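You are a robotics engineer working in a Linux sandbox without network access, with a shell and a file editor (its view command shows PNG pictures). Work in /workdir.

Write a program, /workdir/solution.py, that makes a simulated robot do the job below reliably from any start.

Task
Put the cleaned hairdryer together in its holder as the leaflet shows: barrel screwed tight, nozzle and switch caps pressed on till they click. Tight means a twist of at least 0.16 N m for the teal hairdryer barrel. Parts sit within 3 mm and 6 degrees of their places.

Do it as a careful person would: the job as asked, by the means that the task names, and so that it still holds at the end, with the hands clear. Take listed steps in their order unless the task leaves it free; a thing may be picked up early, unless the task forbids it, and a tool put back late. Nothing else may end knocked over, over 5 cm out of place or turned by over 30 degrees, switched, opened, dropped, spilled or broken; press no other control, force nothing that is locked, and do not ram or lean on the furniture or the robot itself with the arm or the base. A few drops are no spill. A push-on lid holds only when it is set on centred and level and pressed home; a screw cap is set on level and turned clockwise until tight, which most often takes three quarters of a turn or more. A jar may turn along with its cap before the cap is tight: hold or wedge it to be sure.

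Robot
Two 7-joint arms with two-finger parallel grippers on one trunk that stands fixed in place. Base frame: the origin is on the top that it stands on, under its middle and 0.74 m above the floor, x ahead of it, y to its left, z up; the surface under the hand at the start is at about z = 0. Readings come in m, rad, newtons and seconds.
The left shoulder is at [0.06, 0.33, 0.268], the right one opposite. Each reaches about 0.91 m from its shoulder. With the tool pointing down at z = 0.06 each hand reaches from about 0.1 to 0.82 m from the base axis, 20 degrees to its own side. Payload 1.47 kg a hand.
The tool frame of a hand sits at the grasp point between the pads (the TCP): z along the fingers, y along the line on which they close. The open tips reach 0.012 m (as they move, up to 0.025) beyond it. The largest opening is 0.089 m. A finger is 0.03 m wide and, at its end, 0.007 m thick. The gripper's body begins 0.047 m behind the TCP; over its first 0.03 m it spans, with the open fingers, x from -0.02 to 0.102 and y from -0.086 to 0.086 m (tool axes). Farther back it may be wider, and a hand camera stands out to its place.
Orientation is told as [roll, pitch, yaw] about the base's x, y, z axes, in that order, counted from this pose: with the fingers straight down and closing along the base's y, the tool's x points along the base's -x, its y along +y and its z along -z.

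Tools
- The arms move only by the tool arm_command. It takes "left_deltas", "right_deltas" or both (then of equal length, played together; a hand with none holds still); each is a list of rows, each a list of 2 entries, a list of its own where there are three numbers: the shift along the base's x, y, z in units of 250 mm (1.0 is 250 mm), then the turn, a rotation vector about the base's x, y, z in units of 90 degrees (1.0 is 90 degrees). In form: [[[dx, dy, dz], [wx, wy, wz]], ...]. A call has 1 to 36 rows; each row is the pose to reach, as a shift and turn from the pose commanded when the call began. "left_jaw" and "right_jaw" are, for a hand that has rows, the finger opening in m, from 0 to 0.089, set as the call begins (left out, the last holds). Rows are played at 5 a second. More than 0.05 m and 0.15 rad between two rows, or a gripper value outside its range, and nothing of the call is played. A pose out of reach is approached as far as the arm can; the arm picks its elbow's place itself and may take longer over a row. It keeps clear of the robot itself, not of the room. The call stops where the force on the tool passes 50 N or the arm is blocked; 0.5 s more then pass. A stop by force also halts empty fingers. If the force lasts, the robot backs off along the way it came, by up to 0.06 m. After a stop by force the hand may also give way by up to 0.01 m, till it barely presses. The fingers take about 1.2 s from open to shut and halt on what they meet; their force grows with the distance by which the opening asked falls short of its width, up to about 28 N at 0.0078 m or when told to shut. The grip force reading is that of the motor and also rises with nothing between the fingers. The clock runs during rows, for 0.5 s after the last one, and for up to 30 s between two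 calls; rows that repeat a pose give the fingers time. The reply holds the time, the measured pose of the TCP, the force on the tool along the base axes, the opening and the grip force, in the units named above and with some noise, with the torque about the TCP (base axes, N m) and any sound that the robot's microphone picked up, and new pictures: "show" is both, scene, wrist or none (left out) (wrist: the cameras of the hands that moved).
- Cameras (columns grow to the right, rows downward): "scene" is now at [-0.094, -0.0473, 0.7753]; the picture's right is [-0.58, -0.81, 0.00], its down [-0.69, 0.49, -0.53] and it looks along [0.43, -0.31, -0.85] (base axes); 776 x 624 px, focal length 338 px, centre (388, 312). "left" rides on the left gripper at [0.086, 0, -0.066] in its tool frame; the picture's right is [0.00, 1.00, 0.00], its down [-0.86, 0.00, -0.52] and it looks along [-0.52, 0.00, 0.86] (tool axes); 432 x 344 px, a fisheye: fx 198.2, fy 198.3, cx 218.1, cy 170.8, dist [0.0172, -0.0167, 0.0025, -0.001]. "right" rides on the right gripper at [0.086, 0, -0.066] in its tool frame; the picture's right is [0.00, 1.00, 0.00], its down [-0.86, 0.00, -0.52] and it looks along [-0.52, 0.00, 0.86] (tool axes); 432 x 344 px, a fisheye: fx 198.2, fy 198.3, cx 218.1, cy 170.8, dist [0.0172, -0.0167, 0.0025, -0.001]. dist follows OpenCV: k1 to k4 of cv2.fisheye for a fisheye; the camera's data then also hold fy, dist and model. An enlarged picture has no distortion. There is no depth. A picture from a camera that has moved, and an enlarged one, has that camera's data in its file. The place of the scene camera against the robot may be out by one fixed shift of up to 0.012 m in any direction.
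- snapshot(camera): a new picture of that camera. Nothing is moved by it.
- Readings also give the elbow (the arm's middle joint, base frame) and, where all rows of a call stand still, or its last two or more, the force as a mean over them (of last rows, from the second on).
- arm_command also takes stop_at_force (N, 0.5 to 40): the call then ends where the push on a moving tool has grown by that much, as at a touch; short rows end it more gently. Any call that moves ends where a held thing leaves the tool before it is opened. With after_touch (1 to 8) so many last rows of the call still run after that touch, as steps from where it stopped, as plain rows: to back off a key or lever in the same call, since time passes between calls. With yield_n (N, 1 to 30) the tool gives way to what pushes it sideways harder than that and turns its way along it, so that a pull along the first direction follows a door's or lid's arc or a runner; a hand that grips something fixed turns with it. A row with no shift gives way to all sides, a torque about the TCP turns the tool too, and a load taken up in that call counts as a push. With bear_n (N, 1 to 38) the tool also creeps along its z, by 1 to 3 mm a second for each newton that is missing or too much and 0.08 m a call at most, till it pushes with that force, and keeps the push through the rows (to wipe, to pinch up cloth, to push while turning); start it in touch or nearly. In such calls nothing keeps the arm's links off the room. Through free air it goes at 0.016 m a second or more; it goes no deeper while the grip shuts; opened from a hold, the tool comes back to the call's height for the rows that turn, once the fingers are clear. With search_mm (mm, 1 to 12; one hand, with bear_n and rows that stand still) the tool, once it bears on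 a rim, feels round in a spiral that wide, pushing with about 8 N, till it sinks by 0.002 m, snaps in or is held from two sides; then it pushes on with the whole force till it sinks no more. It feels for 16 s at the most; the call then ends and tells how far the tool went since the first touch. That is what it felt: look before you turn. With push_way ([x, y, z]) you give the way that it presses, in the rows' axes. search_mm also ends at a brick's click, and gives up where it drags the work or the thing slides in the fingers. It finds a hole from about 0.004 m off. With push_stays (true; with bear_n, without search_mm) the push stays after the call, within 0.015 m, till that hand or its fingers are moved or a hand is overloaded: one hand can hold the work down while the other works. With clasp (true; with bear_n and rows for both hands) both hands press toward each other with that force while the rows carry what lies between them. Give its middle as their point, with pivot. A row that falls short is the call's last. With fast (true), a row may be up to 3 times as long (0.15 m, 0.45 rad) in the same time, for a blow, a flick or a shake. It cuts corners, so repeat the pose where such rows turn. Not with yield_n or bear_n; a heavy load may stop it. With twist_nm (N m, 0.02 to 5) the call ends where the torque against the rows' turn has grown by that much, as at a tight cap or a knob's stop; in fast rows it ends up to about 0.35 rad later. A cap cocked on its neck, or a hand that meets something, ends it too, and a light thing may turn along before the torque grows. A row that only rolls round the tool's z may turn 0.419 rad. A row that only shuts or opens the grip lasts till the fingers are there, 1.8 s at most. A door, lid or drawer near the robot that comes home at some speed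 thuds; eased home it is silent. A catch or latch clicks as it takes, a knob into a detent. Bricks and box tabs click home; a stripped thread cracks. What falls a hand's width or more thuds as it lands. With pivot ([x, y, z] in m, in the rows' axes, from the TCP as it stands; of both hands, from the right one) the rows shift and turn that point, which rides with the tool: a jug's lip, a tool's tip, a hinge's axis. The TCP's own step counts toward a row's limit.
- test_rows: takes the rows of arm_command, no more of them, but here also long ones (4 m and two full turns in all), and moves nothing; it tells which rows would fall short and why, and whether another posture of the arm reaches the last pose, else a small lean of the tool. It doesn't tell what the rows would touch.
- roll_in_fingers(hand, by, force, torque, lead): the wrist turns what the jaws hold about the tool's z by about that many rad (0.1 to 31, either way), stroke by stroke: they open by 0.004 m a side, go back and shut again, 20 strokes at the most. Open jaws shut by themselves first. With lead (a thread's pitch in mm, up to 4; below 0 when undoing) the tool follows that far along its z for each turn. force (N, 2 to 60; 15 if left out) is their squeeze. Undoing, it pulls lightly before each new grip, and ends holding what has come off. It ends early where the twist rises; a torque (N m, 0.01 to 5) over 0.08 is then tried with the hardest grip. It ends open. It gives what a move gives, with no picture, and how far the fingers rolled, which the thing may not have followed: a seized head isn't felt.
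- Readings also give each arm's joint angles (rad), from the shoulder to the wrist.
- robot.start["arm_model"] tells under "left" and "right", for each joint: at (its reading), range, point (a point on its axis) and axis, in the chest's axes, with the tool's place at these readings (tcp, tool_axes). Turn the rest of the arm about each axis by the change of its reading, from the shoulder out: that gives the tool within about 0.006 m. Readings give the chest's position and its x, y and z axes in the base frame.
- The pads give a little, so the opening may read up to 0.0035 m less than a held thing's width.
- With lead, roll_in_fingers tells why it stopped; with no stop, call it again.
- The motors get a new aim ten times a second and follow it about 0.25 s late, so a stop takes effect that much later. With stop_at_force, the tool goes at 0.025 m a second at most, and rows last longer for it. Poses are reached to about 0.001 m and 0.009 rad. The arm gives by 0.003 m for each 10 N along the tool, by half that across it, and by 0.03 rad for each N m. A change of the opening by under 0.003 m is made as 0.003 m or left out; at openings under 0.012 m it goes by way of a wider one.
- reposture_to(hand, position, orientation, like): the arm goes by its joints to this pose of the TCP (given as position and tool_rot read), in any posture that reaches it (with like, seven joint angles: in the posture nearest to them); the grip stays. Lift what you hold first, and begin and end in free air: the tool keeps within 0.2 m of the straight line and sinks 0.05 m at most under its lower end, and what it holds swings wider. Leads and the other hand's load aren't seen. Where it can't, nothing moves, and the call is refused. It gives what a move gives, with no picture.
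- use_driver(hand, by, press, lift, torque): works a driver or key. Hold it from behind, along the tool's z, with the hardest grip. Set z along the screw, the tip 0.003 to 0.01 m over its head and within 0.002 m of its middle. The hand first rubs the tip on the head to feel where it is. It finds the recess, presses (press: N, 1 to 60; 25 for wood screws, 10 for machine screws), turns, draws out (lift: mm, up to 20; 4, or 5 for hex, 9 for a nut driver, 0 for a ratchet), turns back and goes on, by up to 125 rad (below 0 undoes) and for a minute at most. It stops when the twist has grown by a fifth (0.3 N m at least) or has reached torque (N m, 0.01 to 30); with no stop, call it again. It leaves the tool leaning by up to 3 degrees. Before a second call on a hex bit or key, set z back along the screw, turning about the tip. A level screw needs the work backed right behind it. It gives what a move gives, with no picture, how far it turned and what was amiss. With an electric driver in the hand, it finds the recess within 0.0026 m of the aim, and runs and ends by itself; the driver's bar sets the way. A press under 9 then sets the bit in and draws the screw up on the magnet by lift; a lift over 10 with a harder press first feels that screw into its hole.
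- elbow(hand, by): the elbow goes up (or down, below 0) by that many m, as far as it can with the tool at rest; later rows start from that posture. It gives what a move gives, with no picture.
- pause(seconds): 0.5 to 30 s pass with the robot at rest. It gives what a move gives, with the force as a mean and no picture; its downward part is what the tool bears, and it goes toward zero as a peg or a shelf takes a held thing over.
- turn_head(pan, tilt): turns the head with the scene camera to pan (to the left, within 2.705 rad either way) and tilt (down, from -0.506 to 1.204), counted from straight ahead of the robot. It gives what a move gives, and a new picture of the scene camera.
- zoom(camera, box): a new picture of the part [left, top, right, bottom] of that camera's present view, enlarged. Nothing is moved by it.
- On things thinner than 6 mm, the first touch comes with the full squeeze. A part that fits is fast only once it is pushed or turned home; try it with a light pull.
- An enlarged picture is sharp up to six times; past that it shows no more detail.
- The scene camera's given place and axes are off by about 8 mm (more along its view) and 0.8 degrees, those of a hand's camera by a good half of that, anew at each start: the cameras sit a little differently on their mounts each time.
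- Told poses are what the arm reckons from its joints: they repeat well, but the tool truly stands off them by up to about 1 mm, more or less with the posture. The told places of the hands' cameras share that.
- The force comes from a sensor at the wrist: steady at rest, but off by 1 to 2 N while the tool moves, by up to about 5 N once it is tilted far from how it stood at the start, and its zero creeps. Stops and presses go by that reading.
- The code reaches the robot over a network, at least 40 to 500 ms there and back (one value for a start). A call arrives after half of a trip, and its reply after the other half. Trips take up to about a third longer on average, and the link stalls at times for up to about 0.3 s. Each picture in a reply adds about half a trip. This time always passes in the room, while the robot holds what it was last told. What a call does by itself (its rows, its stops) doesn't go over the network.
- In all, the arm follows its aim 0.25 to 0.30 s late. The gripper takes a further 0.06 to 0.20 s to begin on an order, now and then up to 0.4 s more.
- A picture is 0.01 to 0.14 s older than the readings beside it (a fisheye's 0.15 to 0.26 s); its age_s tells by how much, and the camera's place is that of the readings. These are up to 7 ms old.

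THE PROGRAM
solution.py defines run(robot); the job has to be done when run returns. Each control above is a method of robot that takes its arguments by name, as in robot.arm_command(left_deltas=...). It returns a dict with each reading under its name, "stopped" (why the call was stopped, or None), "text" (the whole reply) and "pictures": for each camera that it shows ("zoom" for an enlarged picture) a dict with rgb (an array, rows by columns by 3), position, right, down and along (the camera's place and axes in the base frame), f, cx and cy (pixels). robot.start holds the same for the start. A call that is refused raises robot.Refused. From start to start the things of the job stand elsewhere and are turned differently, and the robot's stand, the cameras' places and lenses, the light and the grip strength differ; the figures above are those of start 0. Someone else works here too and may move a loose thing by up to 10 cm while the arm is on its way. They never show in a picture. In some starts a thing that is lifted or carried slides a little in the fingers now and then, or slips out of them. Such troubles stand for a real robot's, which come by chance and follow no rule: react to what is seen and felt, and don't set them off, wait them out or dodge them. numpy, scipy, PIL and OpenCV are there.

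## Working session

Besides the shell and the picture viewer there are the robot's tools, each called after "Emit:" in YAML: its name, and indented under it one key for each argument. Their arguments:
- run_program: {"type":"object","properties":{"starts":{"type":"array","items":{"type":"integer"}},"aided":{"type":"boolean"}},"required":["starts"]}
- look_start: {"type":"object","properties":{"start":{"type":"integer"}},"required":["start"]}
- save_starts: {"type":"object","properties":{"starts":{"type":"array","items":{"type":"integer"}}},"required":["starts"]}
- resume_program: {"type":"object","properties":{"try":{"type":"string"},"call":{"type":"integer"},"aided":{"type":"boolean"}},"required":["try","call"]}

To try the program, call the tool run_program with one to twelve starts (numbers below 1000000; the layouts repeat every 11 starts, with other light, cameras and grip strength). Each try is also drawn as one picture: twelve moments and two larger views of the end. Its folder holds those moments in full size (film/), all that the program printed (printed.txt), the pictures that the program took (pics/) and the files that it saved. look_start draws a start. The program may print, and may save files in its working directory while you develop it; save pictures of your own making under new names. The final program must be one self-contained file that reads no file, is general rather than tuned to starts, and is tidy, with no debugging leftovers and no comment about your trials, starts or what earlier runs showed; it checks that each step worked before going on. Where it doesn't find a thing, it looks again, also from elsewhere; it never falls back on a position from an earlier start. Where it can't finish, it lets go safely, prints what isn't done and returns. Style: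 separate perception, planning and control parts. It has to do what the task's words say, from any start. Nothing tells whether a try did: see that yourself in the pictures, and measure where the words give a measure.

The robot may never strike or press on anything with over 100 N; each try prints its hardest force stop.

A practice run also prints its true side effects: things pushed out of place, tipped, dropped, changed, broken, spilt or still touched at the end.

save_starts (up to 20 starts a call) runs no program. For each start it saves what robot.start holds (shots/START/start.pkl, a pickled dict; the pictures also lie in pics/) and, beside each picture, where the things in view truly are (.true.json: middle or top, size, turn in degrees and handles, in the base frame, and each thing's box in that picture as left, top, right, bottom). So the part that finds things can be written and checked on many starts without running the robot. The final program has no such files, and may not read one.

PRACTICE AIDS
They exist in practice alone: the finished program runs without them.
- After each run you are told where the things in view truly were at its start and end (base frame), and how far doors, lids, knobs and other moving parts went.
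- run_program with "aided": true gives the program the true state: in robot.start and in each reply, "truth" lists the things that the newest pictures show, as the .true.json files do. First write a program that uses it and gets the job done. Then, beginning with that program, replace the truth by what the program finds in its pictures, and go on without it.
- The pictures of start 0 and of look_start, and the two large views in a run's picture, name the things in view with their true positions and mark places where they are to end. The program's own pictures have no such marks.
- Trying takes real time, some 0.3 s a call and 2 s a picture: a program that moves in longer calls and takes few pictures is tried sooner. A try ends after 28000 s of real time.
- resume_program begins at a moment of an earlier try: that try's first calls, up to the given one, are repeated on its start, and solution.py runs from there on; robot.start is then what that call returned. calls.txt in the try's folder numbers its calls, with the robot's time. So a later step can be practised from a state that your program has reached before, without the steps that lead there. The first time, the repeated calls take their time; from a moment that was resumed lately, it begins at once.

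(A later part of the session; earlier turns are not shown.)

```bash
cd /workdir; cat src/d_scene.py src/f_arm.py src/g_scout.py
```

```text
TABLE_MIDDLE, TABLE_SPREAD = (260, -330), 520  # of the square in which things are looked for
LIKELY, SURE, CERTAIN = 0.7, 0.78, 0.95  # merits of a sighting: worth a look, enough in enlarged views, beyond doubt


class Scene:
    """What is known of the things around the robot."""

    def __init__(self):
        self.fixed, self.loose, self.boards = {}, {}, np.zeros((0, 3))  # the first two give a shape's body
        self.overview, self.misses = [], []  # the last: shapes, with the places where they were sought in vain

    def bodies(self, but=None):
        return [body for body in (*self.fixed.values(), *self.loose.values()) if body.shape is not but]

    def top(self, body):
        """The height of a body, of what lies close to it, or of the hairdryer so far, whichever is highest."""
        close = [other for other in self.loose.values() if apart(other.middle, body.middle) < 90]
        return max(other.points[:, 2].max() for other in (body, *close, *self.fixed.values()))

    def lay_over(self, fit, views):
        """Lays a body over the views; gives the share of its edges that fit, and how sure it is to be there."""
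        body, others = fit.body, self.bodies(but=fit.body.shape)
        share = align([fit], views, others, reach=max(4.0, body.shape.radius / 8))[0]
        return share, certainty(body, views, others)

    def merit(self, fit, views):
        """Lays a body over the views, and tells how well they show it; 0 if they don't."""
        body, (share, sure) = fit.body, self.lay_over(fit, views)
        upright = tilt_of(body.pose) < 0.1
        return share + 0.3 * min(sure, 0.7) + 0.04 * upright - self.doubt(body) if share > 0.55 and sure > 0.25 else 0

    def doubt(self, body):
        return 0.1 * sum(shape is body.shape and apart(place, body.middle) < 25 for shape, place in self.misses)

    def still_shows(self, body, view):
        """Whether a close view, in which the fingers may hide much, shows a loose body at about its place."""
        share, sure = self.lay_over(on_table(body), [view])
        return share + 0.5 * np.nan_to_num(sure, nan=0.25) > 0.52

    def shows_afloat(self, body, views):
        """Whether the views show a body at about its pose, from which it may be a little shifted and tilted."""
        share, sure = self.lay_over(afloat(body, 0.04), views)
        return share > 0.45 and not sure < 0.1

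    def find_holder(self):
        """Finds the holder in the overview, and by it roughly the camera's mount."""
        views = self.overview
        for body in sightings(resting(HOLDER, HOLDER.rests[0], TABLE_MIDDLE), views, TABLE_SPREAD, most=1):
            align([on_table(body)], views, reach=14)
            share = align([on_table(body)], views, reach=8, calibrate=1)[0]
            reverse = Body(HOLDER, body.pose @ shift(100, 0, 0) @ turn(0, 0, np.pi))
            body = max(body, reverse, key=lambda way_round: certainty(way_round, views))
            if share > 0.5 and certainty(body, views) > 0.4:
                self.fixed[HOLDER] = body
        return HOLDER in self.fixed

    def find_parts(self):
        """Looks in the overview for the parts whose places aren't known."""
        for part in PARTS:
            if part not in self.loose and part not in self.fixed:
                self.find(part, self.overview, TABLE_MIDDLE, TABLE_SPREAD, LIKELY)

    def find(self, shape, views, centre, spread, least, tries=3):
        """Looks within `spread` of `centre` for a part on the table; gives the merit that a better find has to beat."""
        others = [STAND, *self.bodies(but=shape)]
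        for rest in shape.rests:
            for body in sightings(resting(shape, rest, centre), views, spread, others, tries):
                merit = self.merit(on_table(body), views)
                if merit > least:
                    self.loose[shape], least = body, merit
            if least > CERTAIN:
                centre, spread = self.loose[shape].middle, min(spread, 30)
        return least

    def find_perched(self, shape, views, centre, spread, least, guesses=()):
        """The same for a part that lies on other things, or leans on them."""
        relief = Relief(self.bodies(but=shape))
        for body in (*guesses, *perched_sightings(shape, views, relief, self.boards, centre, spread)):
            merit = [self.merit(afloat(body, 0.15), views) for _ in range(3)][-1]
            if merit > least:
                self.loose[shape], least = body, merit

    def examine(self, body, views):
        """Decides by enlarged views whether a sighting is true, and if so, how the part lies."""
        least = self.find(body.shape, views, body.middle, 15, SURE - self.doubt(body), tries=6)
        self.find_perched(body.shape, views, body.middle, 15, least + 0.06, guesses=[body])
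        if body.shape not in self.loose:
            self.misses.append((body.shape, body.middle))

    def calibrate(self, bodies, views, reach, freedom=1.0):
        """Fits the camera's mount together with the places of the holder and of these bodies."""
        others = [body for body in self.loose.values() if body not in bodies]
        align([on_table(body, 3) for body in (self.fixed[HOLDER], *bodies)], views, others, reach, freedom)

    def find_boards(self, views):
        points = stereo_points(views)
        points = points[(points[:, 2] > 25) & ~np.any([body.contains(points, 20) for body in self.bodies()], axis=0)]
        self.boards = boards_among(points)

    def gone(self, view):
        """The loose parts whose places the view shows without them."""
        return [body for body in self.loose.values() if view.frames(view.project(body.middle), 20)
                and certainty(body, [view], self.bodies(but=body.shape)) < 0.2]

    def bare(self, place, radius):
        """Whether the table is bare around this place."""
        spots, tints = place + np.vstack([circle(radius, 0), circle(radius / 2, 0, 6)]), []
        for view in self.overview:
            pixels = view.project(spots)
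            column, row = pixels[view.frames(pixels)].astype(int).T
            tints += list(view.colour_maps["beige"][row, column][view.clear[row, column]])
        return len(tints) > 10 and np.mean(tints) > 80


def fit_in_hand(body, view, others, lean=0.0, aside=4.0):
    """Lays a held body over the view; gives the share of its edges that fit, and its pose.

    It may tip between the pads, slide along the fingers (or at the angle `lean` to them), and `aside` across that.
    The nozzle and the housing may also spin, if held where they are round.
    """
    pads, spins, found = view.hand.pose @ shift(0, 0, 12) @ turn(0, lean, 0), body.shape.period > 3, []
    slack = aside, 0.3, 4, 0.003 + 0.06 * spins * abs(lean_of(pads)), 0.08, 0.04 * spins
    for spin in (0, -0.07, 0.07) if spins else (0,):
        fit = Fit(Body(body.shape, body.pose @ turn(0, 0, spin)), slack, pads)
        found.append((align([fit], [view], others, reach=2.5)[0], fit.body.pose))
    return max(found, key=lambda pair: pair[0])


def find_in_hand(body, view, others):
    """The same for a body that may have slid far. One view hardly tells depth, so the plainest slide is preferred."""
    tool, shape, found = view.hand.pose, body.shape, []
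    small = view.coarser(0.7 / view.grain(place_of(tool)))
    for lean, aside in {(0, 0), (round(lean_of(tool), 1), 0), (0, 4)}:
        pads = tool @ shift(0, 0, 12) @ turn(0, lean, 0)
        slides = np.array(list(product(np.arange(-2 * aside, 2 * aside + 1) * 1.5, [0], np.arange(-6, 22, 1.5))))
        slides, guesses = slides @ pads[:3, :3].T, []
        for pitch in np.arange(-4, 5) * min(0.1, 3 / shape.radius):
            tipped = Body(shape, pads @ turn(0, pitch, 0) @ inverse(pads) @ body.pose)
            scores = np.nan_to_num(likeness(tipped, small, slides, [tipped, view.hand], least=0.2))
            guesses.append((scores.max(), Body(shape, moved(tipped.pose, slides[scores.argmax()]))))
        for guess in [body] + [guess for _, guess in sorted(guesses, key=lambda pair: -pair[0])[:2]]:
            share, pose = fit_in_hand(guess, view, others, lean, aside + 0.3)
            found.append((share + 0.05 * (guess is body) + 0.08 * (aside == 0), share, pose))
    return max(found, key=lambda entry: entry[0])[1:]


# ======================================================================================================================
# Control
# ======================================================================================================================

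MOST_ROWS = 36
TIGHT = 0.27  # N m: safely over the 0.16 that the task asks for
DOWN = [0, 0, -1]
ALL_ROUND = np.array([-2.4, -0.8, 0.8, 2.4])  # angles of the wrist for views from all sides


class Setback(Exception):
    """Something did not go as planned; the step can be tried again."""


class Failure(Exception):
    """The job can't go on."""


class Arm:
    """An arm with its gripper and camera."""

    def __init__(self, robot, side):
        self.robot, self.side, self.base, self.reply = robot, side, BASES[side], robot.start
        self.mount, self.tested, self.heard, self.holds = Mount(), {}, "", False
        self.lens = View(robot.start["pictures"][side], self.mount, None)
        self.camera = inverse(self.tool) @ self.lens.told

    def reading(self, name):
        return np.array(self.reply[f"{self.side}_{name}"])

    @property
    def tool(self):
        pose = shift(*self.reading("position") * 1000)
        pose[:3, :3] = Rotation.from_euler("xyz", self.reading("tool_rot")).as_matrix()
        return pose @ turn(0, np.pi, 0)

    @property
    def opening(self):
        return float(self.reading("grip_width")) * 1000

    @property
    def wrist_turn(self):
        """The last joint's angle: it grows as the tool turns clockwise, seen from above."""
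        return float(self.reading("joint angles")[6])

    def off(self, pose):
        return distance(self.tool, pose)

    def rows(self, start, poses):
        """The robot's rows for the poses. A turn that grows beyond a half goes on growing, and does not flip over."""
        rows, last = [], np.zeros(3)
        for pose in poses:
            rotation = turn_between(start, pose)
            last = min(rotation, rotation - 2 * np.pi * unit(rotation), key=lambda way: np.linalg.norm(way - last))
            rows.append([list((place_of(pose) - place_of(start)) / 250), list(last / (np.pi / 2))])
        return {f"{self.side}_deltas": rows}

    def follow(self, poses, **options):
        """Plays the poses; tells why the robot stopped on the way, if it did."""
        start = self.tool
        for first in range(0, len(poses), MOST_ROWS):
            part = poses[first:first + MOST_ROWS]
            self.reply, start = self.robot.arm_command(**self.rows(start, part), **options), part[-1]
            self.heard += "".join(line for line in self.reply["text"].splitlines() if "heard" in line)
            if self.holds and ("left the tool" in self.reply["text"] or self.opening < 4):
                raise Setback("the part has slipped out of the fingers")
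            if self.reply["stopped"]:
                return self.reply["stopped"]
        return None

    def sweep(self, corners, step):
        """Goes through the corners in free air; tells whether it got to the last one."""
        poses = through([self.tool, *corners], step)
        stopped = self.follow(poses + poses[-1:] * 2)
        if stopped:
            raise Setback(f"the arm was {stopped}")
        return self.off(corners[-1]) < 4

    def go(self, corners, step=40.0):
        if not (self.sweep(corners, step) or self.sweep(corners[-1:], step)):
            raise Setback("the arm did not get where it was sent")

    def settle(self, pose):
        """Comes down on a pose nearby in short steps, each of which takes out what the last one missed by."""
        for height in (8, 4, 0):
            self.go([moved(pose, UP * height)], 15)
        if self.off(pose) > 0.6:
            self.go([pose])

    def feel(self, pose, force, step):
        """Goes slowly to a pose; tells whether the tool met something on the way."""
        poses = straight(self.tool, pose, step)
        return self.follow(poses + poses[-1:], stop_at_force=force) is not None

    def ease(self):
        """Draws back till the tool no longer presses down."""
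        for _ in range(3):
            push = self.reading("contact_force")[2]
            if push > 4:
                self.follow([moved(self.tool, UP * 0.25 * push)] * 2)

    def jaws(self, opening):
        self.holds = False
        self.follow([self.tool], **{f"{self.side}_jaw": opening / 1000})
        self.holds = opening == 0 and self.opening > 4

    def turn_wrist(self, angle):
        """Turns the tool about its own axis till the last joint stands at this angle."""
        self.go([self.tool @ turn(0, 0, by) for by in np.linspace(0, angle - self.wrist_turn, 4)[1:]])

    def ascend(self):
        """Goes straight up to the ring, and there takes up the natural posture again if it has left it."""
        top, above = way_down(self.tool, self.tool)[:2]
        arrived = self.off(top) < 4 or self.sweep([above, top], 35)
        _, _, swivel, _, roll, wrist, twist = self.reading("joint angles")
        if not arrived or abs(swivel) > 2 or abs(roll) > 1.5 or wrist < 0 or abs(twist) > 2.9:
            azimuth, _, radius = ring_place(top)
            top = station(azimuth, 0, radius) @ turn(0, np.pi, 0)
            self.robot.reposture_to(hand=self.side, position=list(place_of(top) / 1000),
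                                    orientation=list(Rotation.from_matrix(top[:3, :3]).as_euler("xyz")),
                                    like=list(natural_joints(azimuth, 0)))
            self.reply = self.robot.pause(seconds=0.5)

    def route(self, goal):
        """The stations from here along the ring to the one from which `goal` is reached."""
        here = ring_place(self.tool, self.base)
        here[1] = wrapped(here[1] + self.wrist_turn) - self.wrist_turn
        return swing(here, ring_place(goal))

    def travel(self, goal):
        """Goes by way of the ring to a pose at about its height."""
        self.ascend()
        self.go(self.route(goal)[1:] + [goal])

    def reaches(self, way):
        """Whether the arm could travel to a way down from the ring and follow it."""
        key = np.round(np.r_[self.tool.ravel(), way[-1].ravel()], 1).tobytes()
        if key not in self.tested:
            answer = self.robot.test_rows(**self.rows(self.tool, self.route(way[1]) + way[1:]))
            self.tested[key] = "every row is in reach" in answer["text"]
        return self.tested[key]

    def view(self, picture):
        return View(picture, self.mount, Body(gripper(round(self.opening)), self.tool))

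    def wide_view(self):
        return self.view(self.robot.snapshot(camera=self.side)["pictures"][self.side])

    def view_of(self, place, radius):
        """An enlarged view of what lies within `radius` of a place."""
        seen = apply(inverse(self.tool @ self.camera @ self.mount.error), place)
        size = np.array(self.lens.rgb.shape[1::-1])
        half = np.clip(self.lens.focus[0] * np.arctan2(radius, np.linalg.norm(seen)), 36, 135)
        middle = np.clip(self.lens.pixels(seen), half, size - half)
        box = [float(edge) for edge in (*(middle - half), *(middle + half))]
        return self.view(self.robot.zoom(camera=self.side, box=box)["pictures"]["zoom"])

    def close_view(self, body):
        return self.view_of(body.middle, body.shape.radius + 15)


class Scout:
    """Takes the arm's camera where it is needed, and keeps the scene up to date."""

    def __init__(self, arm, scene):
        self.arm, self.scene = arm, scene
        self.last_seen = {}  # the places of parts that have gone missing

    def scan(self, azimuths, far, body=None):
        """Goes round the ring, and at each azimuth yields a view of a body, or of the near or far part of the table."""
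        arm = self.arm
        arm.ascend()
        for azimuth in np.clip(azimuths, *AZIMUTHS):
            pose = station(azimuth, radius=330, lean=-22 * DEG) if far else station(azimuth)
            arm.go(arm.route(pose)[1:-1] + [pose])
            yield arm.close_view(body) if body else arm.view_of(BASE + toward(azimuth) * (450 if far else 255), 190)

    def look_over(self, place, body=None):
        """Views from several places on the ring: of the table around a place, or enlarged ones of a body there."""
        azimuths, radius = bearing(place - BASE) + np.array([-20, 0, 20]) * DEG, apart(place, BASE)
        near = list(self.scan(azimuths, False, body)) if radius < 450 else []
        return near + (list(self.scan(azimuths[::-1], True, body)) if radius > 270 else [])

    def look_around(self, body, height, angles):
        """Views of a body from straight above its foot, with the wrist at each of the angles."""
        arm, views = self.arm, []
        arm.go([at_height(arm.tool, height), tool_pose((*body.place[:2], height), heading_of(arm.tool))], 20)
        for angle in sorted(angles, reverse=bool(arm.wrist_turn > np.mean(angles))):
            arm.turn_wrist(angle)
            views.append(arm.close_view(body))
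        return views

    def hover(self, place):
        self.arm.travel(tool_pose((*place[:2], TRAVEL_Z), bearing(place - BASE)))

    def survey(self, offset):
        """Looks over the whole table for all that isn't found yet. The holder serves to measure the camera's mount."""
        scene, wide = self.scene, []
        scene.overview = list(self.scan(np.linspace(*AZIMUTHS, 7) + offset, far=False))
        for view in self.scan(np.linspace(*AZIMUTHS[::-1], 8) + offset, far=True):
            scene.overview.append(view)
            wide.append(self.arm.wide_view())
        if HOLDER in scene.fixed:
            scene.find_parts()
        elif scene.find_holder():
            self.hover(scene.fixed[HOLDER].place)
            close = self.look_around(scene.fixed[HOLDER], 140, ALL_ROUND)
            scene.calibrate([], scene.overview + close, reach=8)
            scene.find_parts()
            scene.calibrate(scene.loose.values(), scene.overview + close, reach=3)
            scene.find_boards(wide)

    def find_all(self):
        """Surveys the table, from other places if need be, till the holder and all the parts are found."""
        scene = self.scene
        for offset in (0, 10 * DEG, -7 * DEG):
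            if len(scene.loose) < len(PARTS):
                self.survey(offset)
                for body in list(scene.loose.values()):
                    if scene.merit(on_table(body), scene.overview) < CERTAIN:
                        self.confirm(body.shape)
        if HOLDER not in scene.fixed:
            raise Failure("the holder is nowhere to be seen")

    def confirm(self, part):
        """Has a closer look at a part that was sighted; tells whether it is there."""
        if part in self.scene.loose:
            body = self.scene.loose.pop(part)
            self.scene.examine(body, self.look_over(body.middle, body))
        return part in self.scene.loose

    def search_near(self, part, place):
        """Looks for a part around a place: on the table, and on top of other things."""
        views = self.look_over(place)
        for find, spread in ((self.scene.find, 180), (self.scene.find_perched, 150)):
            find(part, views, place, spread, LIKELY)
            if self.confirm(part):
                return True
        return False

    def search_seat(self, step):
        """Looks whether a part has fallen onto its seat, be it askew."""
        scene, body = self.scene, Body(step.part, moved(seat_of(step, self.scene), UP * step.touch))
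        self.hover(body.place)
        views = self.look_around(body, scene.top(body) + 50, ALL_ROUND)
        if scene.shows_afloat(body, views):
            scene.loose[step.part] = body
        else:
            scene.find_perched(step.part, views, body.place, 25, SURE)

    def search_table(self, part, offset):
        """Surveys the table for a part, and goes to each sighting of it till one turns out to be true."""
        self.survey(offset)
        while part in self.scene.loose and not self.confirm(part):
            self.scene.find_parts()

    def locate(self, step):
        """Finds a part that has gone missing: near where it was lost, on its seat, or anywhere on the table."""
        part, scene, seat = step.part, self.scene, place_of(seat_of(step, self.scene))
        place = self.last_seen.get(part, seat)
        over_seat = apart(place, seat) < 100
        searches = [partial(self.search_near, part, place), *[partial(self.search_seat, step)] * over_seat,
                    partial(self.search_table, part, 10 * DEG), partial(self.search_near, part, seat),
                    partial(self.search_table, part, -7 * DEG)]
        while part not in scene.loose:
            if not searches:
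                raise Failure(f"the {part.name} is nowhere to be seen")
            searches.pop(0)()
        body = scene.loose[part]
        if is_seated(step, body, scene) and not step.fastening:
            self.hover(body.place)
            self.inspect(step, scene.loose.pop(part))
        elif over_seat and apart(body.middle, seat) > 60:
            self.inspect_again(STEPS[STEPS.index(step) - 1])

    def inspect_again(self, step):
        """Checks that a part which only rests in its place was not knocked from it by a falling one."""
        if step.part in self.scene.fixed and not step.fastening:
            self.hover(self.scene.fixed[step.part].place)
            self.inspect(step, self.scene.fixed.pop(step.part))

    def lose(self, part, place):
        self.scene.loose.pop(part, None)
        self.last_seen[part] = place

    def check_surroundings(self, body):
        """From above a part, checks that it and its neighbours are still where they were."""
        above, changed = self.arm.tool, []
        for old in self.scene.gone(self.arm.view_of(body.middle, 200)):
            self.lose(old.shape, old.middle)
            if self.search_near(old.shape, old.middle) and apart(self.scene.loose[old.shape].middle, old.middle) < 5:
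                self.scene.loose[old.shape] = old
            else:
                changed.append(old.shape.name)
        if changed:
            raise Setback(f"moved from its place: {', '.join(changed)}")
        if self.arm.off(above) > 4:
            self.arm.travel(above)

    def check_place(self, body):
        """Measures a loose part again from where the hand is, near or around it; gives the view of it."""
        view, expected = self.arm.close_view(body), body.middle
        if not self.scene.still_shows(body, view):
            self.lose(body.shape, expected)
            self.scene.misses.append((body.shape, expected))
            raise Setback(f"the {body.shape.name} is not where it was")
        if apart(body.middle, expected) > 5:
            raise Setback(f"the {body.shape.name} has shifted")
        return view

    def inspect(self, step, body):
        """Measures a part that was put in from several sides, and checks that it sits in its place."""
        scene, part, left_at = self.scene, step.part, body.pose
        two_sides = np.clip(self.arm.wrist_turn, -1.6, 1.6) + np.array([-0.8, 0.8])
        for angles in (ALL_ROUND if part is HOUSING else two_sides, ALL_ROUND * 0.9):
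            body.pose = shift(*place_of(left_at)[:2], step.seat) @ turn(0, 0, bearing(left_at[:3, 0]))
            views = self.look_around(body, scene.top(body) + 40, angles)
            if part is HOUSING:
                scene.calibrate([body], views, reach=3, freedom=0.15)
            seen = Body(part, body.pose)
            shown = scene.shows_afloat(seen, views)
            if shown and is_seated(step, seen, scene):
                align([on_table(body, 2)], views, scene.bodies())
                scene.fixed[part] = body
                return
        if step.fastening:
            raise Failure(f"the {part.name} is fastened, but is not seen in its place")
        self.lose(part, body.place)
        if shown:
            scene.loose[part] = seen
        raise Setback(f"the {part.name} does not sit in its place")
```

```bash
cd /workdir; cat src/e_plan.py
```

```text
# ======================================================================================================================
# Planning
# ======================================================================================================================

BASE = BASES["right"]
TRAVEL_Z = 270.0  # at this height the empty hand passes over the whole hairdryer
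CLEARANCE = 22.0  # by which a part is carried over the things on its way
AZIMUTHS = (-100 * DEG, 68 * DEG)  # between these the right arm swings clear of the robot's mast
WRIST = 247.0  # from the tool's origin back to the wrist
FREE_RADIUS = 450.0  # farther from the arm's base furniture may overhang, except straight above the parts
MOST_TWIST = 2.55  # of the wrist, from where the camera faces away from the arm's base
MOST_LEAN = 62 * DEG
LEANS = np.array([0, 15, 25, 35, 45, 55, -15, -25, -35, -45, -55]) * DEG
HEADINGS = np.arange(24) * 15 * DEG


@dataclass(frozen=True)
class Grip:
    """A way to hold a part: `point`, in its frame, lies between the pads, `depth` behind the fingertips."""
    point: tuple
    width: float
    opening: float
    depth: float = 0.0
    sides: int = 24  # from how many sides, counted from the part's x, the camera may face it
    fan: int = 0  # and by how many steps of 15 degrees it may be off these
    tumbled: bool = False  # it is for a part that does not stand upright


GRIPS = {
    HOUSING: [Grip((55, 0, 6), 32, 48, sides=2), Grip((0, 0, 27), 66, 82),
              Grip((0, 0, 46), 66, 82, depth=12, tumbled=True)],
    FILTER: [Grip((0, 0, 10.5), 13, 19), Grip((0, 0, 2.2), 51, 66, depth=7, tumbled=True)],
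    MOTOR: [Grip((0, 0, 49), 27.4, 38), Grip((0, 0, 50), 27.4, 44, depth=7, tumbled=True)],
    COIL: [Grip((0, 0, 36), 36, 50, sides=6), Grip((0, 0, 36), 36, 50),
           Grip((0, 0, 42), 36, 54, depth=9, tumbled=True)],
    SLEEVE: [Grip((0, 0, 56.5), 42, 56), Grip((0, 0, 55), 42, 60, depth=11, tumbled=True)],
    BARREL: [Grip((0, 0, 62.5), 51.5, 66), Grip((0, 0, 65), 52.5, 72, depth=16, tumbled=True)],
    GRILLE: [Grip((0, 0, 7.6), 43.5, 56), Grip((0, 0, 9), 43.5, 60, depth=5, tumbled=True)],
    NOZZLE: [Grip((0, 0, 8.5), 52, 66, sides=2, fan=3), Grip((0, 0, 16), 52, 72, depth=7, tumbled=True)],
    **{cap: [Grip((0, 0, 6), 16, 27), Grip((0, 0, 7), 16, 30, depth=4.5, tumbled=True)] for cap in CAPS.values()}}

# The tilts in degrees, the best first, at which a part may be let go on the table. From a small one it drops upright.
RELEASES = {
    HOUSING: (0, 15, 90), FILTER: (0, 25, 50, 140.5), MOTOR: (0, 20, 108.3), COIL: (0, 90), SLEEVE: (0, 90),
    BARREL: (0, 95.6), GRILLE: (0, 25, 50, 70, 90, 180), NOZZLE: (0, 12, 25, 118.2),
    **{cap: (0, 15, 30, 97, 115, 180) for cap in CAPS.values()}}


@dataclass(frozen=True)
class Step:
    """A step of the leaflet. Heights are those of the part's foot over the table."""
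    part: Shape
    onto: Shape  # what it is centred on
    seat: float
    entry: float  # the top of what it has to pass on its way down
    touch: float = 0.0  # how far over its seat it stops when it is only set on
    fastening: str = ""
    leans: tuple = (0, 15, 25, -15, -25)  # in degrees, at which the tool may put it in
    along: float = 0.0  # from the cup along the handle


STEPS = [
    Step(HOUSING, HOLDER, seat=12, entry=36),
    Step(FILTER, HOUSING, seat=15.5, entry=66),
    Step(MOTOR, HOUSING, seat=20.5, entry=66),
    Step(COIL, MOTOR, seat=72, entry=86),
    Step(SLEEVE, COIL, seat=49.5, entry=140),
    Step(BARREL, HOUSING, seat=56, entry=141, touch=7, fastening="screw", leans=(0,)),
    Step(GRILLE, BARREL, seat=154.5, entry=161),
    Step(NOZZLE, BARREL, seat=145.7, entry=170, touch=10, fastening="snap", leans=(0,)),
    *(Step(CAPS[colour], HOUSING, seat=43, entry=51, touch=1.5, fastening="snap", leans=(25, 35), along=x)
      for colour, x in STEM_X.items())]


def seat_of(step, scene):
    """The pose in which the leaflet shows the part, as the things under it truly stand."""
    frame = scene.fixed[HOLDER if step.part is HOUSING else HOUSING].pose
    x, y, _ = apply(scene.fixed[step.onto].pose, (step.along, 0, 0))
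    return shift(x, y, step.seat) @ turn(0, 0, bearing(frame[:3, 0]))


def axis_of(step, scene):
    """Where the part is to be centred in the end: what goes into the cup has play there, and follows the holder."""
    return place_of(seat_of(step if step.onto is BARREL or step.along else replace(step, onto=HOLDER), scene))


def is_seated(step, body, scene):
    """Whether a body is within the task's bounds of its place. A click or a thread has told that better than a view."""
    off, period = body.place - axis_of(step, scene), step.part.period
    twist = bearing(body.pose[:3, 0]) - bearing(seat_of(step, scene)[:3, 0])
    twist = abs((twist + period / 2) % period - period / 2) if period > 3 else 0
    errors = np.hypot(*off[:2]) / 3, abs(off[2]) / 3.5, max(tilt_of(body.pose), twist) / (6 * DEG)
    return max(errors) < (1.5 if step.fastening else 1)


def station(azimuth, twist=0.0, radius=300.0, height=TRAVEL_Z, lean=0.0, base=BASE):
    """A pose on the ring round an arm's base along which its tool travels."""
    return tool_pose(base + toward(azimuth) * radius + UP * height, azimuth + twist, lean)


def ring_place(tool, base=BASE):
    """The azimuth, twist and radius of the station from which a pose is reached."""
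    wrist = apply(tool, (0, 0, -WRIST))
    azimuth = np.clip(bearing(wrist - base), *AZIMUTHS)
    return np.array([azimuth, wrapped(heading_of(tool) - azimuth), np.clip(apart(place_of(tool), base), 260, 330)])


def in_bounds(tool):
    """Whether the wrist is neither wound up too far nor leaning out to where there may be furniture."""
    room = max(FREE_RADIUS, apart(place_of(tool), BASE) + 15)
    return abs(ring_place(tool)[1]) < MOST_TWIST and apart(apply(tool, (0, 0, -WRIST)), BASE) < room


def swing(first, last, **where):
    """The stations from one place on the ring to another."""
    count = int(max(abs(last[0] - first[0]) / 0.35, abs(last[1] - first[1]))) + 2
    return [station(*place, **where) for place in np.linspace(first, last, count)]


def way_down(tool, near):
    """The corners of the way from the ring by `near` to `tool`. Far out it stays low, under furniture's edges."""
    outward = toward(bearing(place_of(near) - BASE))
    radius = apart(place_of(near), BASE)
    height = max(TRAVEL_Z - max(radius - 420, 0), near[2, 3])
    above = moved(at_height(near, height), outward * max(240 - radius, 0))
    return [station(*ring_place(above)), above, near, tool]


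def backed(tool, by=70.0):
    return tool @ shift(0, 0, -by)


def natural_joints(azimuth, twist):
    """About the joint angles of the arm at a station, with its elbow straight up."""
    return np.array([azimuth, -0.5, 0, 2.3, 0, 1.3, -twist])


class Kinematics:
    """The right arm in its natural posture, with the elbow straight over the line from shoulder to wrist."""

    def __init__(self, start):
        model, chest = start["arm_model"]["right"], np.array(start["chest position"])
        self.at = np.array(model["at"])
        self.points, self.axes = (model["point"] + chest) * 1000, unit(np.array(model["axis"]))
        self.tool = shift(*(model["tcp"] + chest) * 1000)
        self.tool[:3, :3] = Rotation.from_matrix(np.transpose(model["tool_axes"])).as_matrix()

    def forward(self, joints):
        """For rows of joint angles, the tool's poses, and how each joint shifts and turns the tool."""
        poses, points, axes = np.tile(np.eye(4), (len(joints), 1, 1)), [], []
        for point, axis, angles in zip(self.points, self.axes, (joints - self.at).T):
            points.append(poses[:, :3] @ np.append(point, 1))
            axes.append(poses[:, :3, :3] @ axis)
            turns = np.tile(np.eye(4), (len(joints), 1, 1))
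            turns[:, :3, :3] = Rotation.from_rotvec(np.outer(angles, axis)).as_matrix()
            poses = poses @ shift(*point) @ turns @ shift(*-point)
        tools = poses @ self.tool
        return tools, np.moveaxis(np.dstack([np.cross(axes, tools[:, :3, 3] - points) / WRIST, axes]), 0, 2)

    def joints(self, tools):
        """The joint angles for each of the tool's poses; nan for one that is out of reach."""
        tools, joints = np.array(tools), np.array([natural_joints(*ring_place(tool)[:2]) for tool in tools])
        for _ in range(25):
            reached, effects = self.forward(joints)
            effects[:, :, 2] = 0
            turns = Rotation.from_matrix(tools[:, :3, :3] @ reached[:, :3, :3].swapaxes(1, 2)).as_rotvec()
            miss = np.c_[(tools - reached)[:, :3, 3] / WRIST, turns]
            damped = effects @ effects.swapaxes(1, 2) + 1e-3 * np.eye(6)
            step = (effects.swapaxes(1, 2) @ np.linalg.solve(damped, miss[..., None]))[..., 0]
            joints += step / np.maximum(np.abs(step).max(1, keepdims=True) / 0.3, 1)
        return np.where(np.abs(miss).max(1, keepdims=True) < 0.005, joints, np.nan)

    def strains(self, tools):
        """How awkward each pose is; infinite where a joint is at its end or the wrist so straight that it may flip."""
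        _, shoulder, _, elbow, roll, wrist, twist = self.joints(tools).T
        possible = np.all([np.abs(shoulder) < 1.7, elbow > 0.4, elbow < 3.1, np.abs(roll) < 1.6, wrist > 0.3,
                           np.abs(twist) < 2.92, [in_bounds(tool) for tool in tools]], axis=0)
        tight = np.maximum([elbow - 2.9, 0.5 - wrist, (1.6 - elbow) / 5, (np.abs(twist) - 2.6) / 2], 0) / 0.1
        return np.where(possible, (tight ** 2).sum(0) + (twist / 2.2) ** 2 + (roll / 1.5) ** 2, np.inf)

    def follows(self, corners):
        """Whether the arm can go through the corners without leaving its posture."""
        poses = through(corners)
        return np.isfinite(self.strains(poses)).all() and np.abs(np.diff(self.joints(poses), axis=0)).max() < 1


class Obstacles:
    """The points that the gripper and its load keep clear of, each group with its margin."""

    def __init__(self, scene, but):
        fixed = [body.points for body in scene.fixed.values()]
        loose = [body.points for body in scene.loose.values() if body.shape is not but]
        groups = (fixed, 1), (loose, 3), ([scene.boards, thinned(STAND.points, 10)], 6)
        self.groups = [(thinned(np.vstack(points)), margin) for points, margin in groups if points]
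        self.points = np.vstack([points for points, _ in self.groups])
        self.relief = Relief(scene.bodies(but), margin=15)

    def miss(self, body, spare=0.0):
        return not any(body.contains(points, margin + spare).any() for points, margin in self.groups)

    def crowding(self, body):
        """0 for a body that has room to spare, rising to 3 for one that has none; infinite where it hits a thing."""
        return next((cost for spare, cost in ((24, 0), (12, 0.7), (5, 1.5), (0, 3)) if self.miss(body, spare)), np.inf)

    def allow(self, corners, load):
        """Whether a body that is given in the tool's frame can go along the corners."""
        return all(self.miss(Body(load.shape, tool @ load.pose)) for tool in through(corners[::-1], step=12))


@dataclass
class Move:
    """How a part is fetched, how it then sits in the tool's frame, and how it is carried to its goal."""
    grip: Grip
    fetch: list
    load: Body
    carry: list = None  # it ends a little over the goal
    goal: np.ndarray = None  # the part's pose
    seats: bool = False  # the goal is its seat, not a place on the table from which it can be taken better

    @property
    def tool(self):
        return self.goal @ inverse(self.load.pose)

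    @property
    def lean(self):
        """The tool's lean against the part."""
        return lean_of(inverse(self.load.pose))


@dataclass
class Nudge:
    """How the shut fingers shift a part that they can't get round: they push it from behind, or draw it from on top."""
    fetch: list
    stroke: np.ndarray
    on_top: bool


def lowest_tip(tool, grip):
    corners = [(x, y * (grip.opening / 2 + 7), fingertips(grip.width)) for x in (-15, 15) for y in (-1, 1)]
    return apply(tool, corners)[:, 2].min()


def upright_grasps(body, grip):
    """The tool's poses for a grip on a body that stands, be it askew. The fingers stay over its foot."""
    sides = HEADINGS[::24 // grip.sides, None] + HEADINGS[1] * np.arange(-grip.fan, grip.fan + 1)
    for heading, lean in product(sides.ravel(), LEANS):
        aside = np.clip(14 * np.sin(lean), -6, 6)
        tool = tool_pose(grip.point, heading, lean) @ shift(-aside, 0, -fingertips(grip.width))
        yield body.pose @ moved(tool, UP * max(2.2 - lowest_tip(tool, grip), 0))


def tumbled_grasps(body, grip):
    """The same for a body that lies or is upside down. The tool may be rolled away from what stands beside it."""
    lying, floor = is_lying(body), body.points[:, 2].min() + 2.2
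    headings = bearing(body.pose[:3, 2]) + HEADINGS[::12 if lying else 1]
    stances = [(lean, 0) for lean in LEANS] + [(0, -0.25), (0, 0.25)] * (lying and not body.shape.period)
    offsets = (0, grip.depth), (-10, grip.depth), (10, grip.depth), (0, 3)
    for heading, (lean, roll), (aside, depth) in product(headings, stances, offsets):
        tool = tool_pose(apply(body.pose, grip.point), heading, lean)
        tool = body.pose @ turn(0, 0, roll) @ inverse(body.pose) @ tool
        tool = tool @ shift(-aside, 0, depth - fingertips(grip.width))
        lift = max(floor - lowest_tip(tool, grip), 0)
        if lift <= depth:
            yield moved(tool, UP * lift)


def grasps(body):
    """The grips that suit a body as it rests, each with a pose of the tool."""
    tilt = tilt_of(body.pose)
    return [(grip, tool) for grip in GRIPS[body.shape] if (tilt > 0.5 if grip.tumbled else tilt < 0.7)
            for tool in (tumbled_grasps if grip.tumbled else upright_grasps)(body, grip)]


class Planner:
    """Finds the next move of a step. `reaches` tells whether the arm stays clear of the robot on a way down."""

    def __init__(self, scene, step, kinematics, reaches):
        self.scene, self.step, self.kinematics, self.reaches = scene, step, kinematics, reaches
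        self.obstacles, self.outlook = Obstacles(scene, but=step.part), lru_cache(None)(self.outlook)

    def next_move(self, tried):
        """Puts the part in if it can be; else stands it up, or at least moves it, where there is more room."""
        moves = self.ranked_moves(tried)
        for goals in (self.seats, *(partial(self.rests, tilt=tilt) for tilt in RELEASES[self.step.part])):
            for move in moves:
                if self.completes(move, move.fetch[-1], goals(move)) and self.fetches(move):
                    return move
        return None

    def ranked_moves(self, tried):
        """The ways to fetch the part, best first: with room, as the step likes it, level, deep, and not yet tried."""
        body = self.scene.loose[self.step.part]
        options, moves = grasps(body), []
        for (grip, tool), cost in zip(options, self.costs(options)):
            load = Body(body.shape, inverse(tool) @ body.pose)
            if np.isfinite(cost) and not gripper(round(grip.width + 2)).contains(load.points).any():
                aside, _, ahead = apply(load.pose, grip.point) - UP * (fingertips(grip.width) - grip.depth)
                cost += 6 * abs(lean_of(tool) - self.step.leans[0] * DEG) + 2 * GRIPS[body.shape].index(grip)
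                cost += 20 * abs(tool[2, 1]) + grip.tumbled * (abs(aside) / 3 + max(ahead, 0) / 2)
                cost += 3 * sum(distance(tool, other) < 20 for other in tried)
                moves.append((cost, Move(grip, way_down(tool, backed(tool)), load)))
        return [move for _, move in sorted(moves, key=lambda pair: pair[0])]

    def way_out(self, move, tool):
        """Gives a move whose part is in the hand a goal on the table; tells whether there is one."""
        return any(self.completes(move, tool, self.rests(move, tilt)) for tilt in RELEASES[self.step.part])

    def allows(self, move):
        """Whether the hand still has room at the move's goal, as the part now sits in it."""
        hand = Body(gripper(move.grip.opening), move.tool)
        return self.obstacles.miss(hand, -1.5) and hand.points[:, 2].min() > -2

    def costs(self, options):
        """How awkward and how crowded each pair of grip and tool pose is; infinite for one that can't be taken."""
        costs = self.kinematics.strains([tool for _, tool in options]) if options else np.zeros(0)
        for index in np.flatnonzero(np.isfinite(costs)):
            grip, tool = options[index]
            hand = Body(gripper(grip.opening), tool)
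            over_table = hand.points[hand.shape.points[:, 2] < -20, 2].min()
            fits = over_table > 8 and lowest_tip(tool, grip) > 0.5
            costs[index] += self.obstacles.crowding(hand) + max(25 - over_table, 0) / 5 if fits else np.inf
        return costs

    def fetches(self, move):
        hand, way = Body(gripper(move.grip.opening), np.eye(4)), move.fetch
        return self.kinematics.follows(way) and self.obstacles.allow(way, hand) and self.reaches(way)

    def completes(self, move, start, goals):
        """Gives the move the best of the goals that its part can be carried to from `start`; tells if there is one."""
        hand = Body(gripper(move.grip.opening), np.eye(4))
        tools = [goal @ inverse(move.load.pose) for goal, _ in goals]
        costs = np.add(self.costs([(move.grip, tool) for tool in tools]), [cost for _, cost in goals])
        for index in np.argsort(costs)[:min(np.isfinite(costs).sum(), 8)]:
            goal, tool = goals[index][0], tools[index]
            near = moved(tool, UP * (self.step.entry - self.step.seat + 15 if move.seats else 25))
            for least in (0, 150):
                carry = self.carry(start, near, least, np.vstack([hand.points, move.load.points]))
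                if (self.kinematics.follows([start, *carry, tool]) and self.obstacles.allow([start, *carry, tool], hand)
                        and self.obstacles.allow(carry, move.load) and self.reaches(way_down(tool, near))):
                    move.carry, move.goal = carry, goal
                    return True
        return False

    def carry(self, start, end, least, points):
        """The way along the ring, as low as the things on the table let these points of the tool's frame go."""
        stations = swing(ring_place(start), ring_place(end))
        corners = [at_height(start, TRAVEL_Z), *stations, at_height(end, TRAVEL_Z)]
        poses, relief = corners[:1] + through(corners, step=25), self.obstacles.relief
        heights = TRAVEL_Z + CLEARANCE - np.array([relief.gaps(apply(pose, points)).min() for pose in poses])
        heights[[0, -1]] = np.maximum(heights[[0, -1]], (start[2, 3], end[2, 3]))
        gone = np.cumsum([apart(place_of(a), place_of(b)) for a, b in zip(poses[:1] + poses, poses)])
        heights = np.max(heights - 1.5 * np.maximum(np.abs(gone - gone[:, None]) - 15, 0), axis=1)
        return [at_height(pose, max(height, least)) for pose, height in zip(poses, heights)] + [end]

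    def seats(self, move):
        """The poses in which the part may be put in, each with a cost. A screw wants the wrist wound back."""
        step, move.seats = self.step, True
        if move.grip.tumbled or round(move.lean / DEG) not in step.leans:
            return []
        turns = np.arange(0, 2 * np.pi - 0.01, step.part.period) if step.part.period else HEADINGS
        goals = [seat_of(step, self.scene) @ turn(0, 0, angle) for angle in turns]
        twists = [ring_place(goal @ inverse(move.load.pose))[1] for goal in goals]
        return [(goal, 4 * (MOST_TWIST - twist) * (step.fastening == "screw")) for goal, twist in zip(goals, twists)]

    def rests(self, move, tilt):
        """The poses at this tilt in which the part may be set on the table, each with a cost."""
        shape, goals, move.seats = self.step.part, [], False
        leans = {wrapped(move.lean + side * tilt * DEG) for side in (1, -1)}
        for spot, heading, lean in product(self.free_spots, HEADINGS[::2], leans):
            if abs(lean) <= MOST_LEAN:
                body = Body(shape, tool_pose(spot, heading, lean) @ move.load.pose)
                body.pose = moved(body.pose, spot - (*body.middle[:2], body.points[:, 2].min()))
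                outlook = self.outlook(tuple(spot), round(bearing(body.pose[:3, 2]), 1)) if tilt > 80 else 0
                goals.append((body.pose, outlook + 2 * self.obstacles.crowding(body) + body.middle[2] / 10))
        return goals

    def outlook(self, spot, heading):
        """The cost of the slanting grip that will stand the part up, if it lies on a spot with its top that way."""
        grip, place = GRIPS[self.step.part][-1], spot + 35 * toward(heading) + UP * 45
        tools = tool_pose(place, heading, 45 * DEG), tool_pose(place, heading + np.pi, -45 * DEG)
        return min(*self.costs([(grip, tool) for tool in tools]), 10)

    @cached_property
    def free_spots(self):
        """A few bare places within easy reach that have the most room around them."""
        scene, chosen = self.scene, []
        holder, here = scene.fixed[HOLDER].middle, scene.loose.get(self.step.part, scene.fixed[HOLDER]).middle

        def worth(spot):
            room = np.hypot(*(self.obstacles.points - spot)[:, :2].T).min()
            return min(room, 110) - (apart(spot, here) + apart(spot, holder)) / 15

        spots = [BASE + toward(angle * DEG) * radius for angle in range(-75, 56, 8) for radius in (260, 295, 330, 370)]
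        for spot in sorted(spots, key=worth, reverse=True):
            if len(chosen) < 5 and all(apart(spot, other) > 55 for other in chosen) and scene.bare(spot, 70):
                chosen.append(spot)
        return chosen

    def nudge(self):
        """Plans to shift the part toward where it can be taken; gives None if it can't even be touched."""
        body, hand = self.scene.loose[self.step.part], Body(gripper(0), np.eye(4))
        ways = [toward(bearing(body.pose[:3, 2]) + angle) for angle in HEADINGS[::6 if is_lying(body) else 3]]
        costs, relief = [self.prospect(body, way) for way in ways], Relief([body], margin=5)
        for way in [ways[index] for index in np.argsort(costs)]:
            rear = ((body.middle - body.points) @ way).max()
            for back, lean, side in product((rear + 19, rear / 2, 0), LEANS[[0, 1, 6]], HEADINGS[::6]):
                tip, on_top = (body.middle - back * way) * (1, 1, 0), back < rear
                tip[2] = relief.height(tip) if on_top else body.points[:, 2].min() + 6
                tool = tool_pose(tip, bearing(way) + side, lean) @ shift(0, 0, -fingertips(0))
                fetch = way_down(tool, moved(tool, UP * (body.points[:, 2].max() - tip[2] + 25)))
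                corners = [*fetch, moved(tool, 42 * way)]
                if self.kinematics.follows(corners) and self.obstacles.allow(corners, hand) and self.reaches(fetch):
                    return Nudge(fetch, 42 * way, on_top)
        return None

    def prospect(self, body, way):
        """The cost of the best grasp that shifting a body this way would allow; infinite if the way is blocked."""
        best = np.inf
        for count, by in enumerate((25, 50, 75)):
            there = Body(body.shape, moved(body.pose, by * way))
            if not self.obstacles.miss(there, spare=-2):
                break
            without_grasp = 40 + abs(apart(there.middle, BASE) - 320) / 20 - count
            best = min(best, without_grasp, *self.costs(grasps(there)) + 3 * count)
        return best
```

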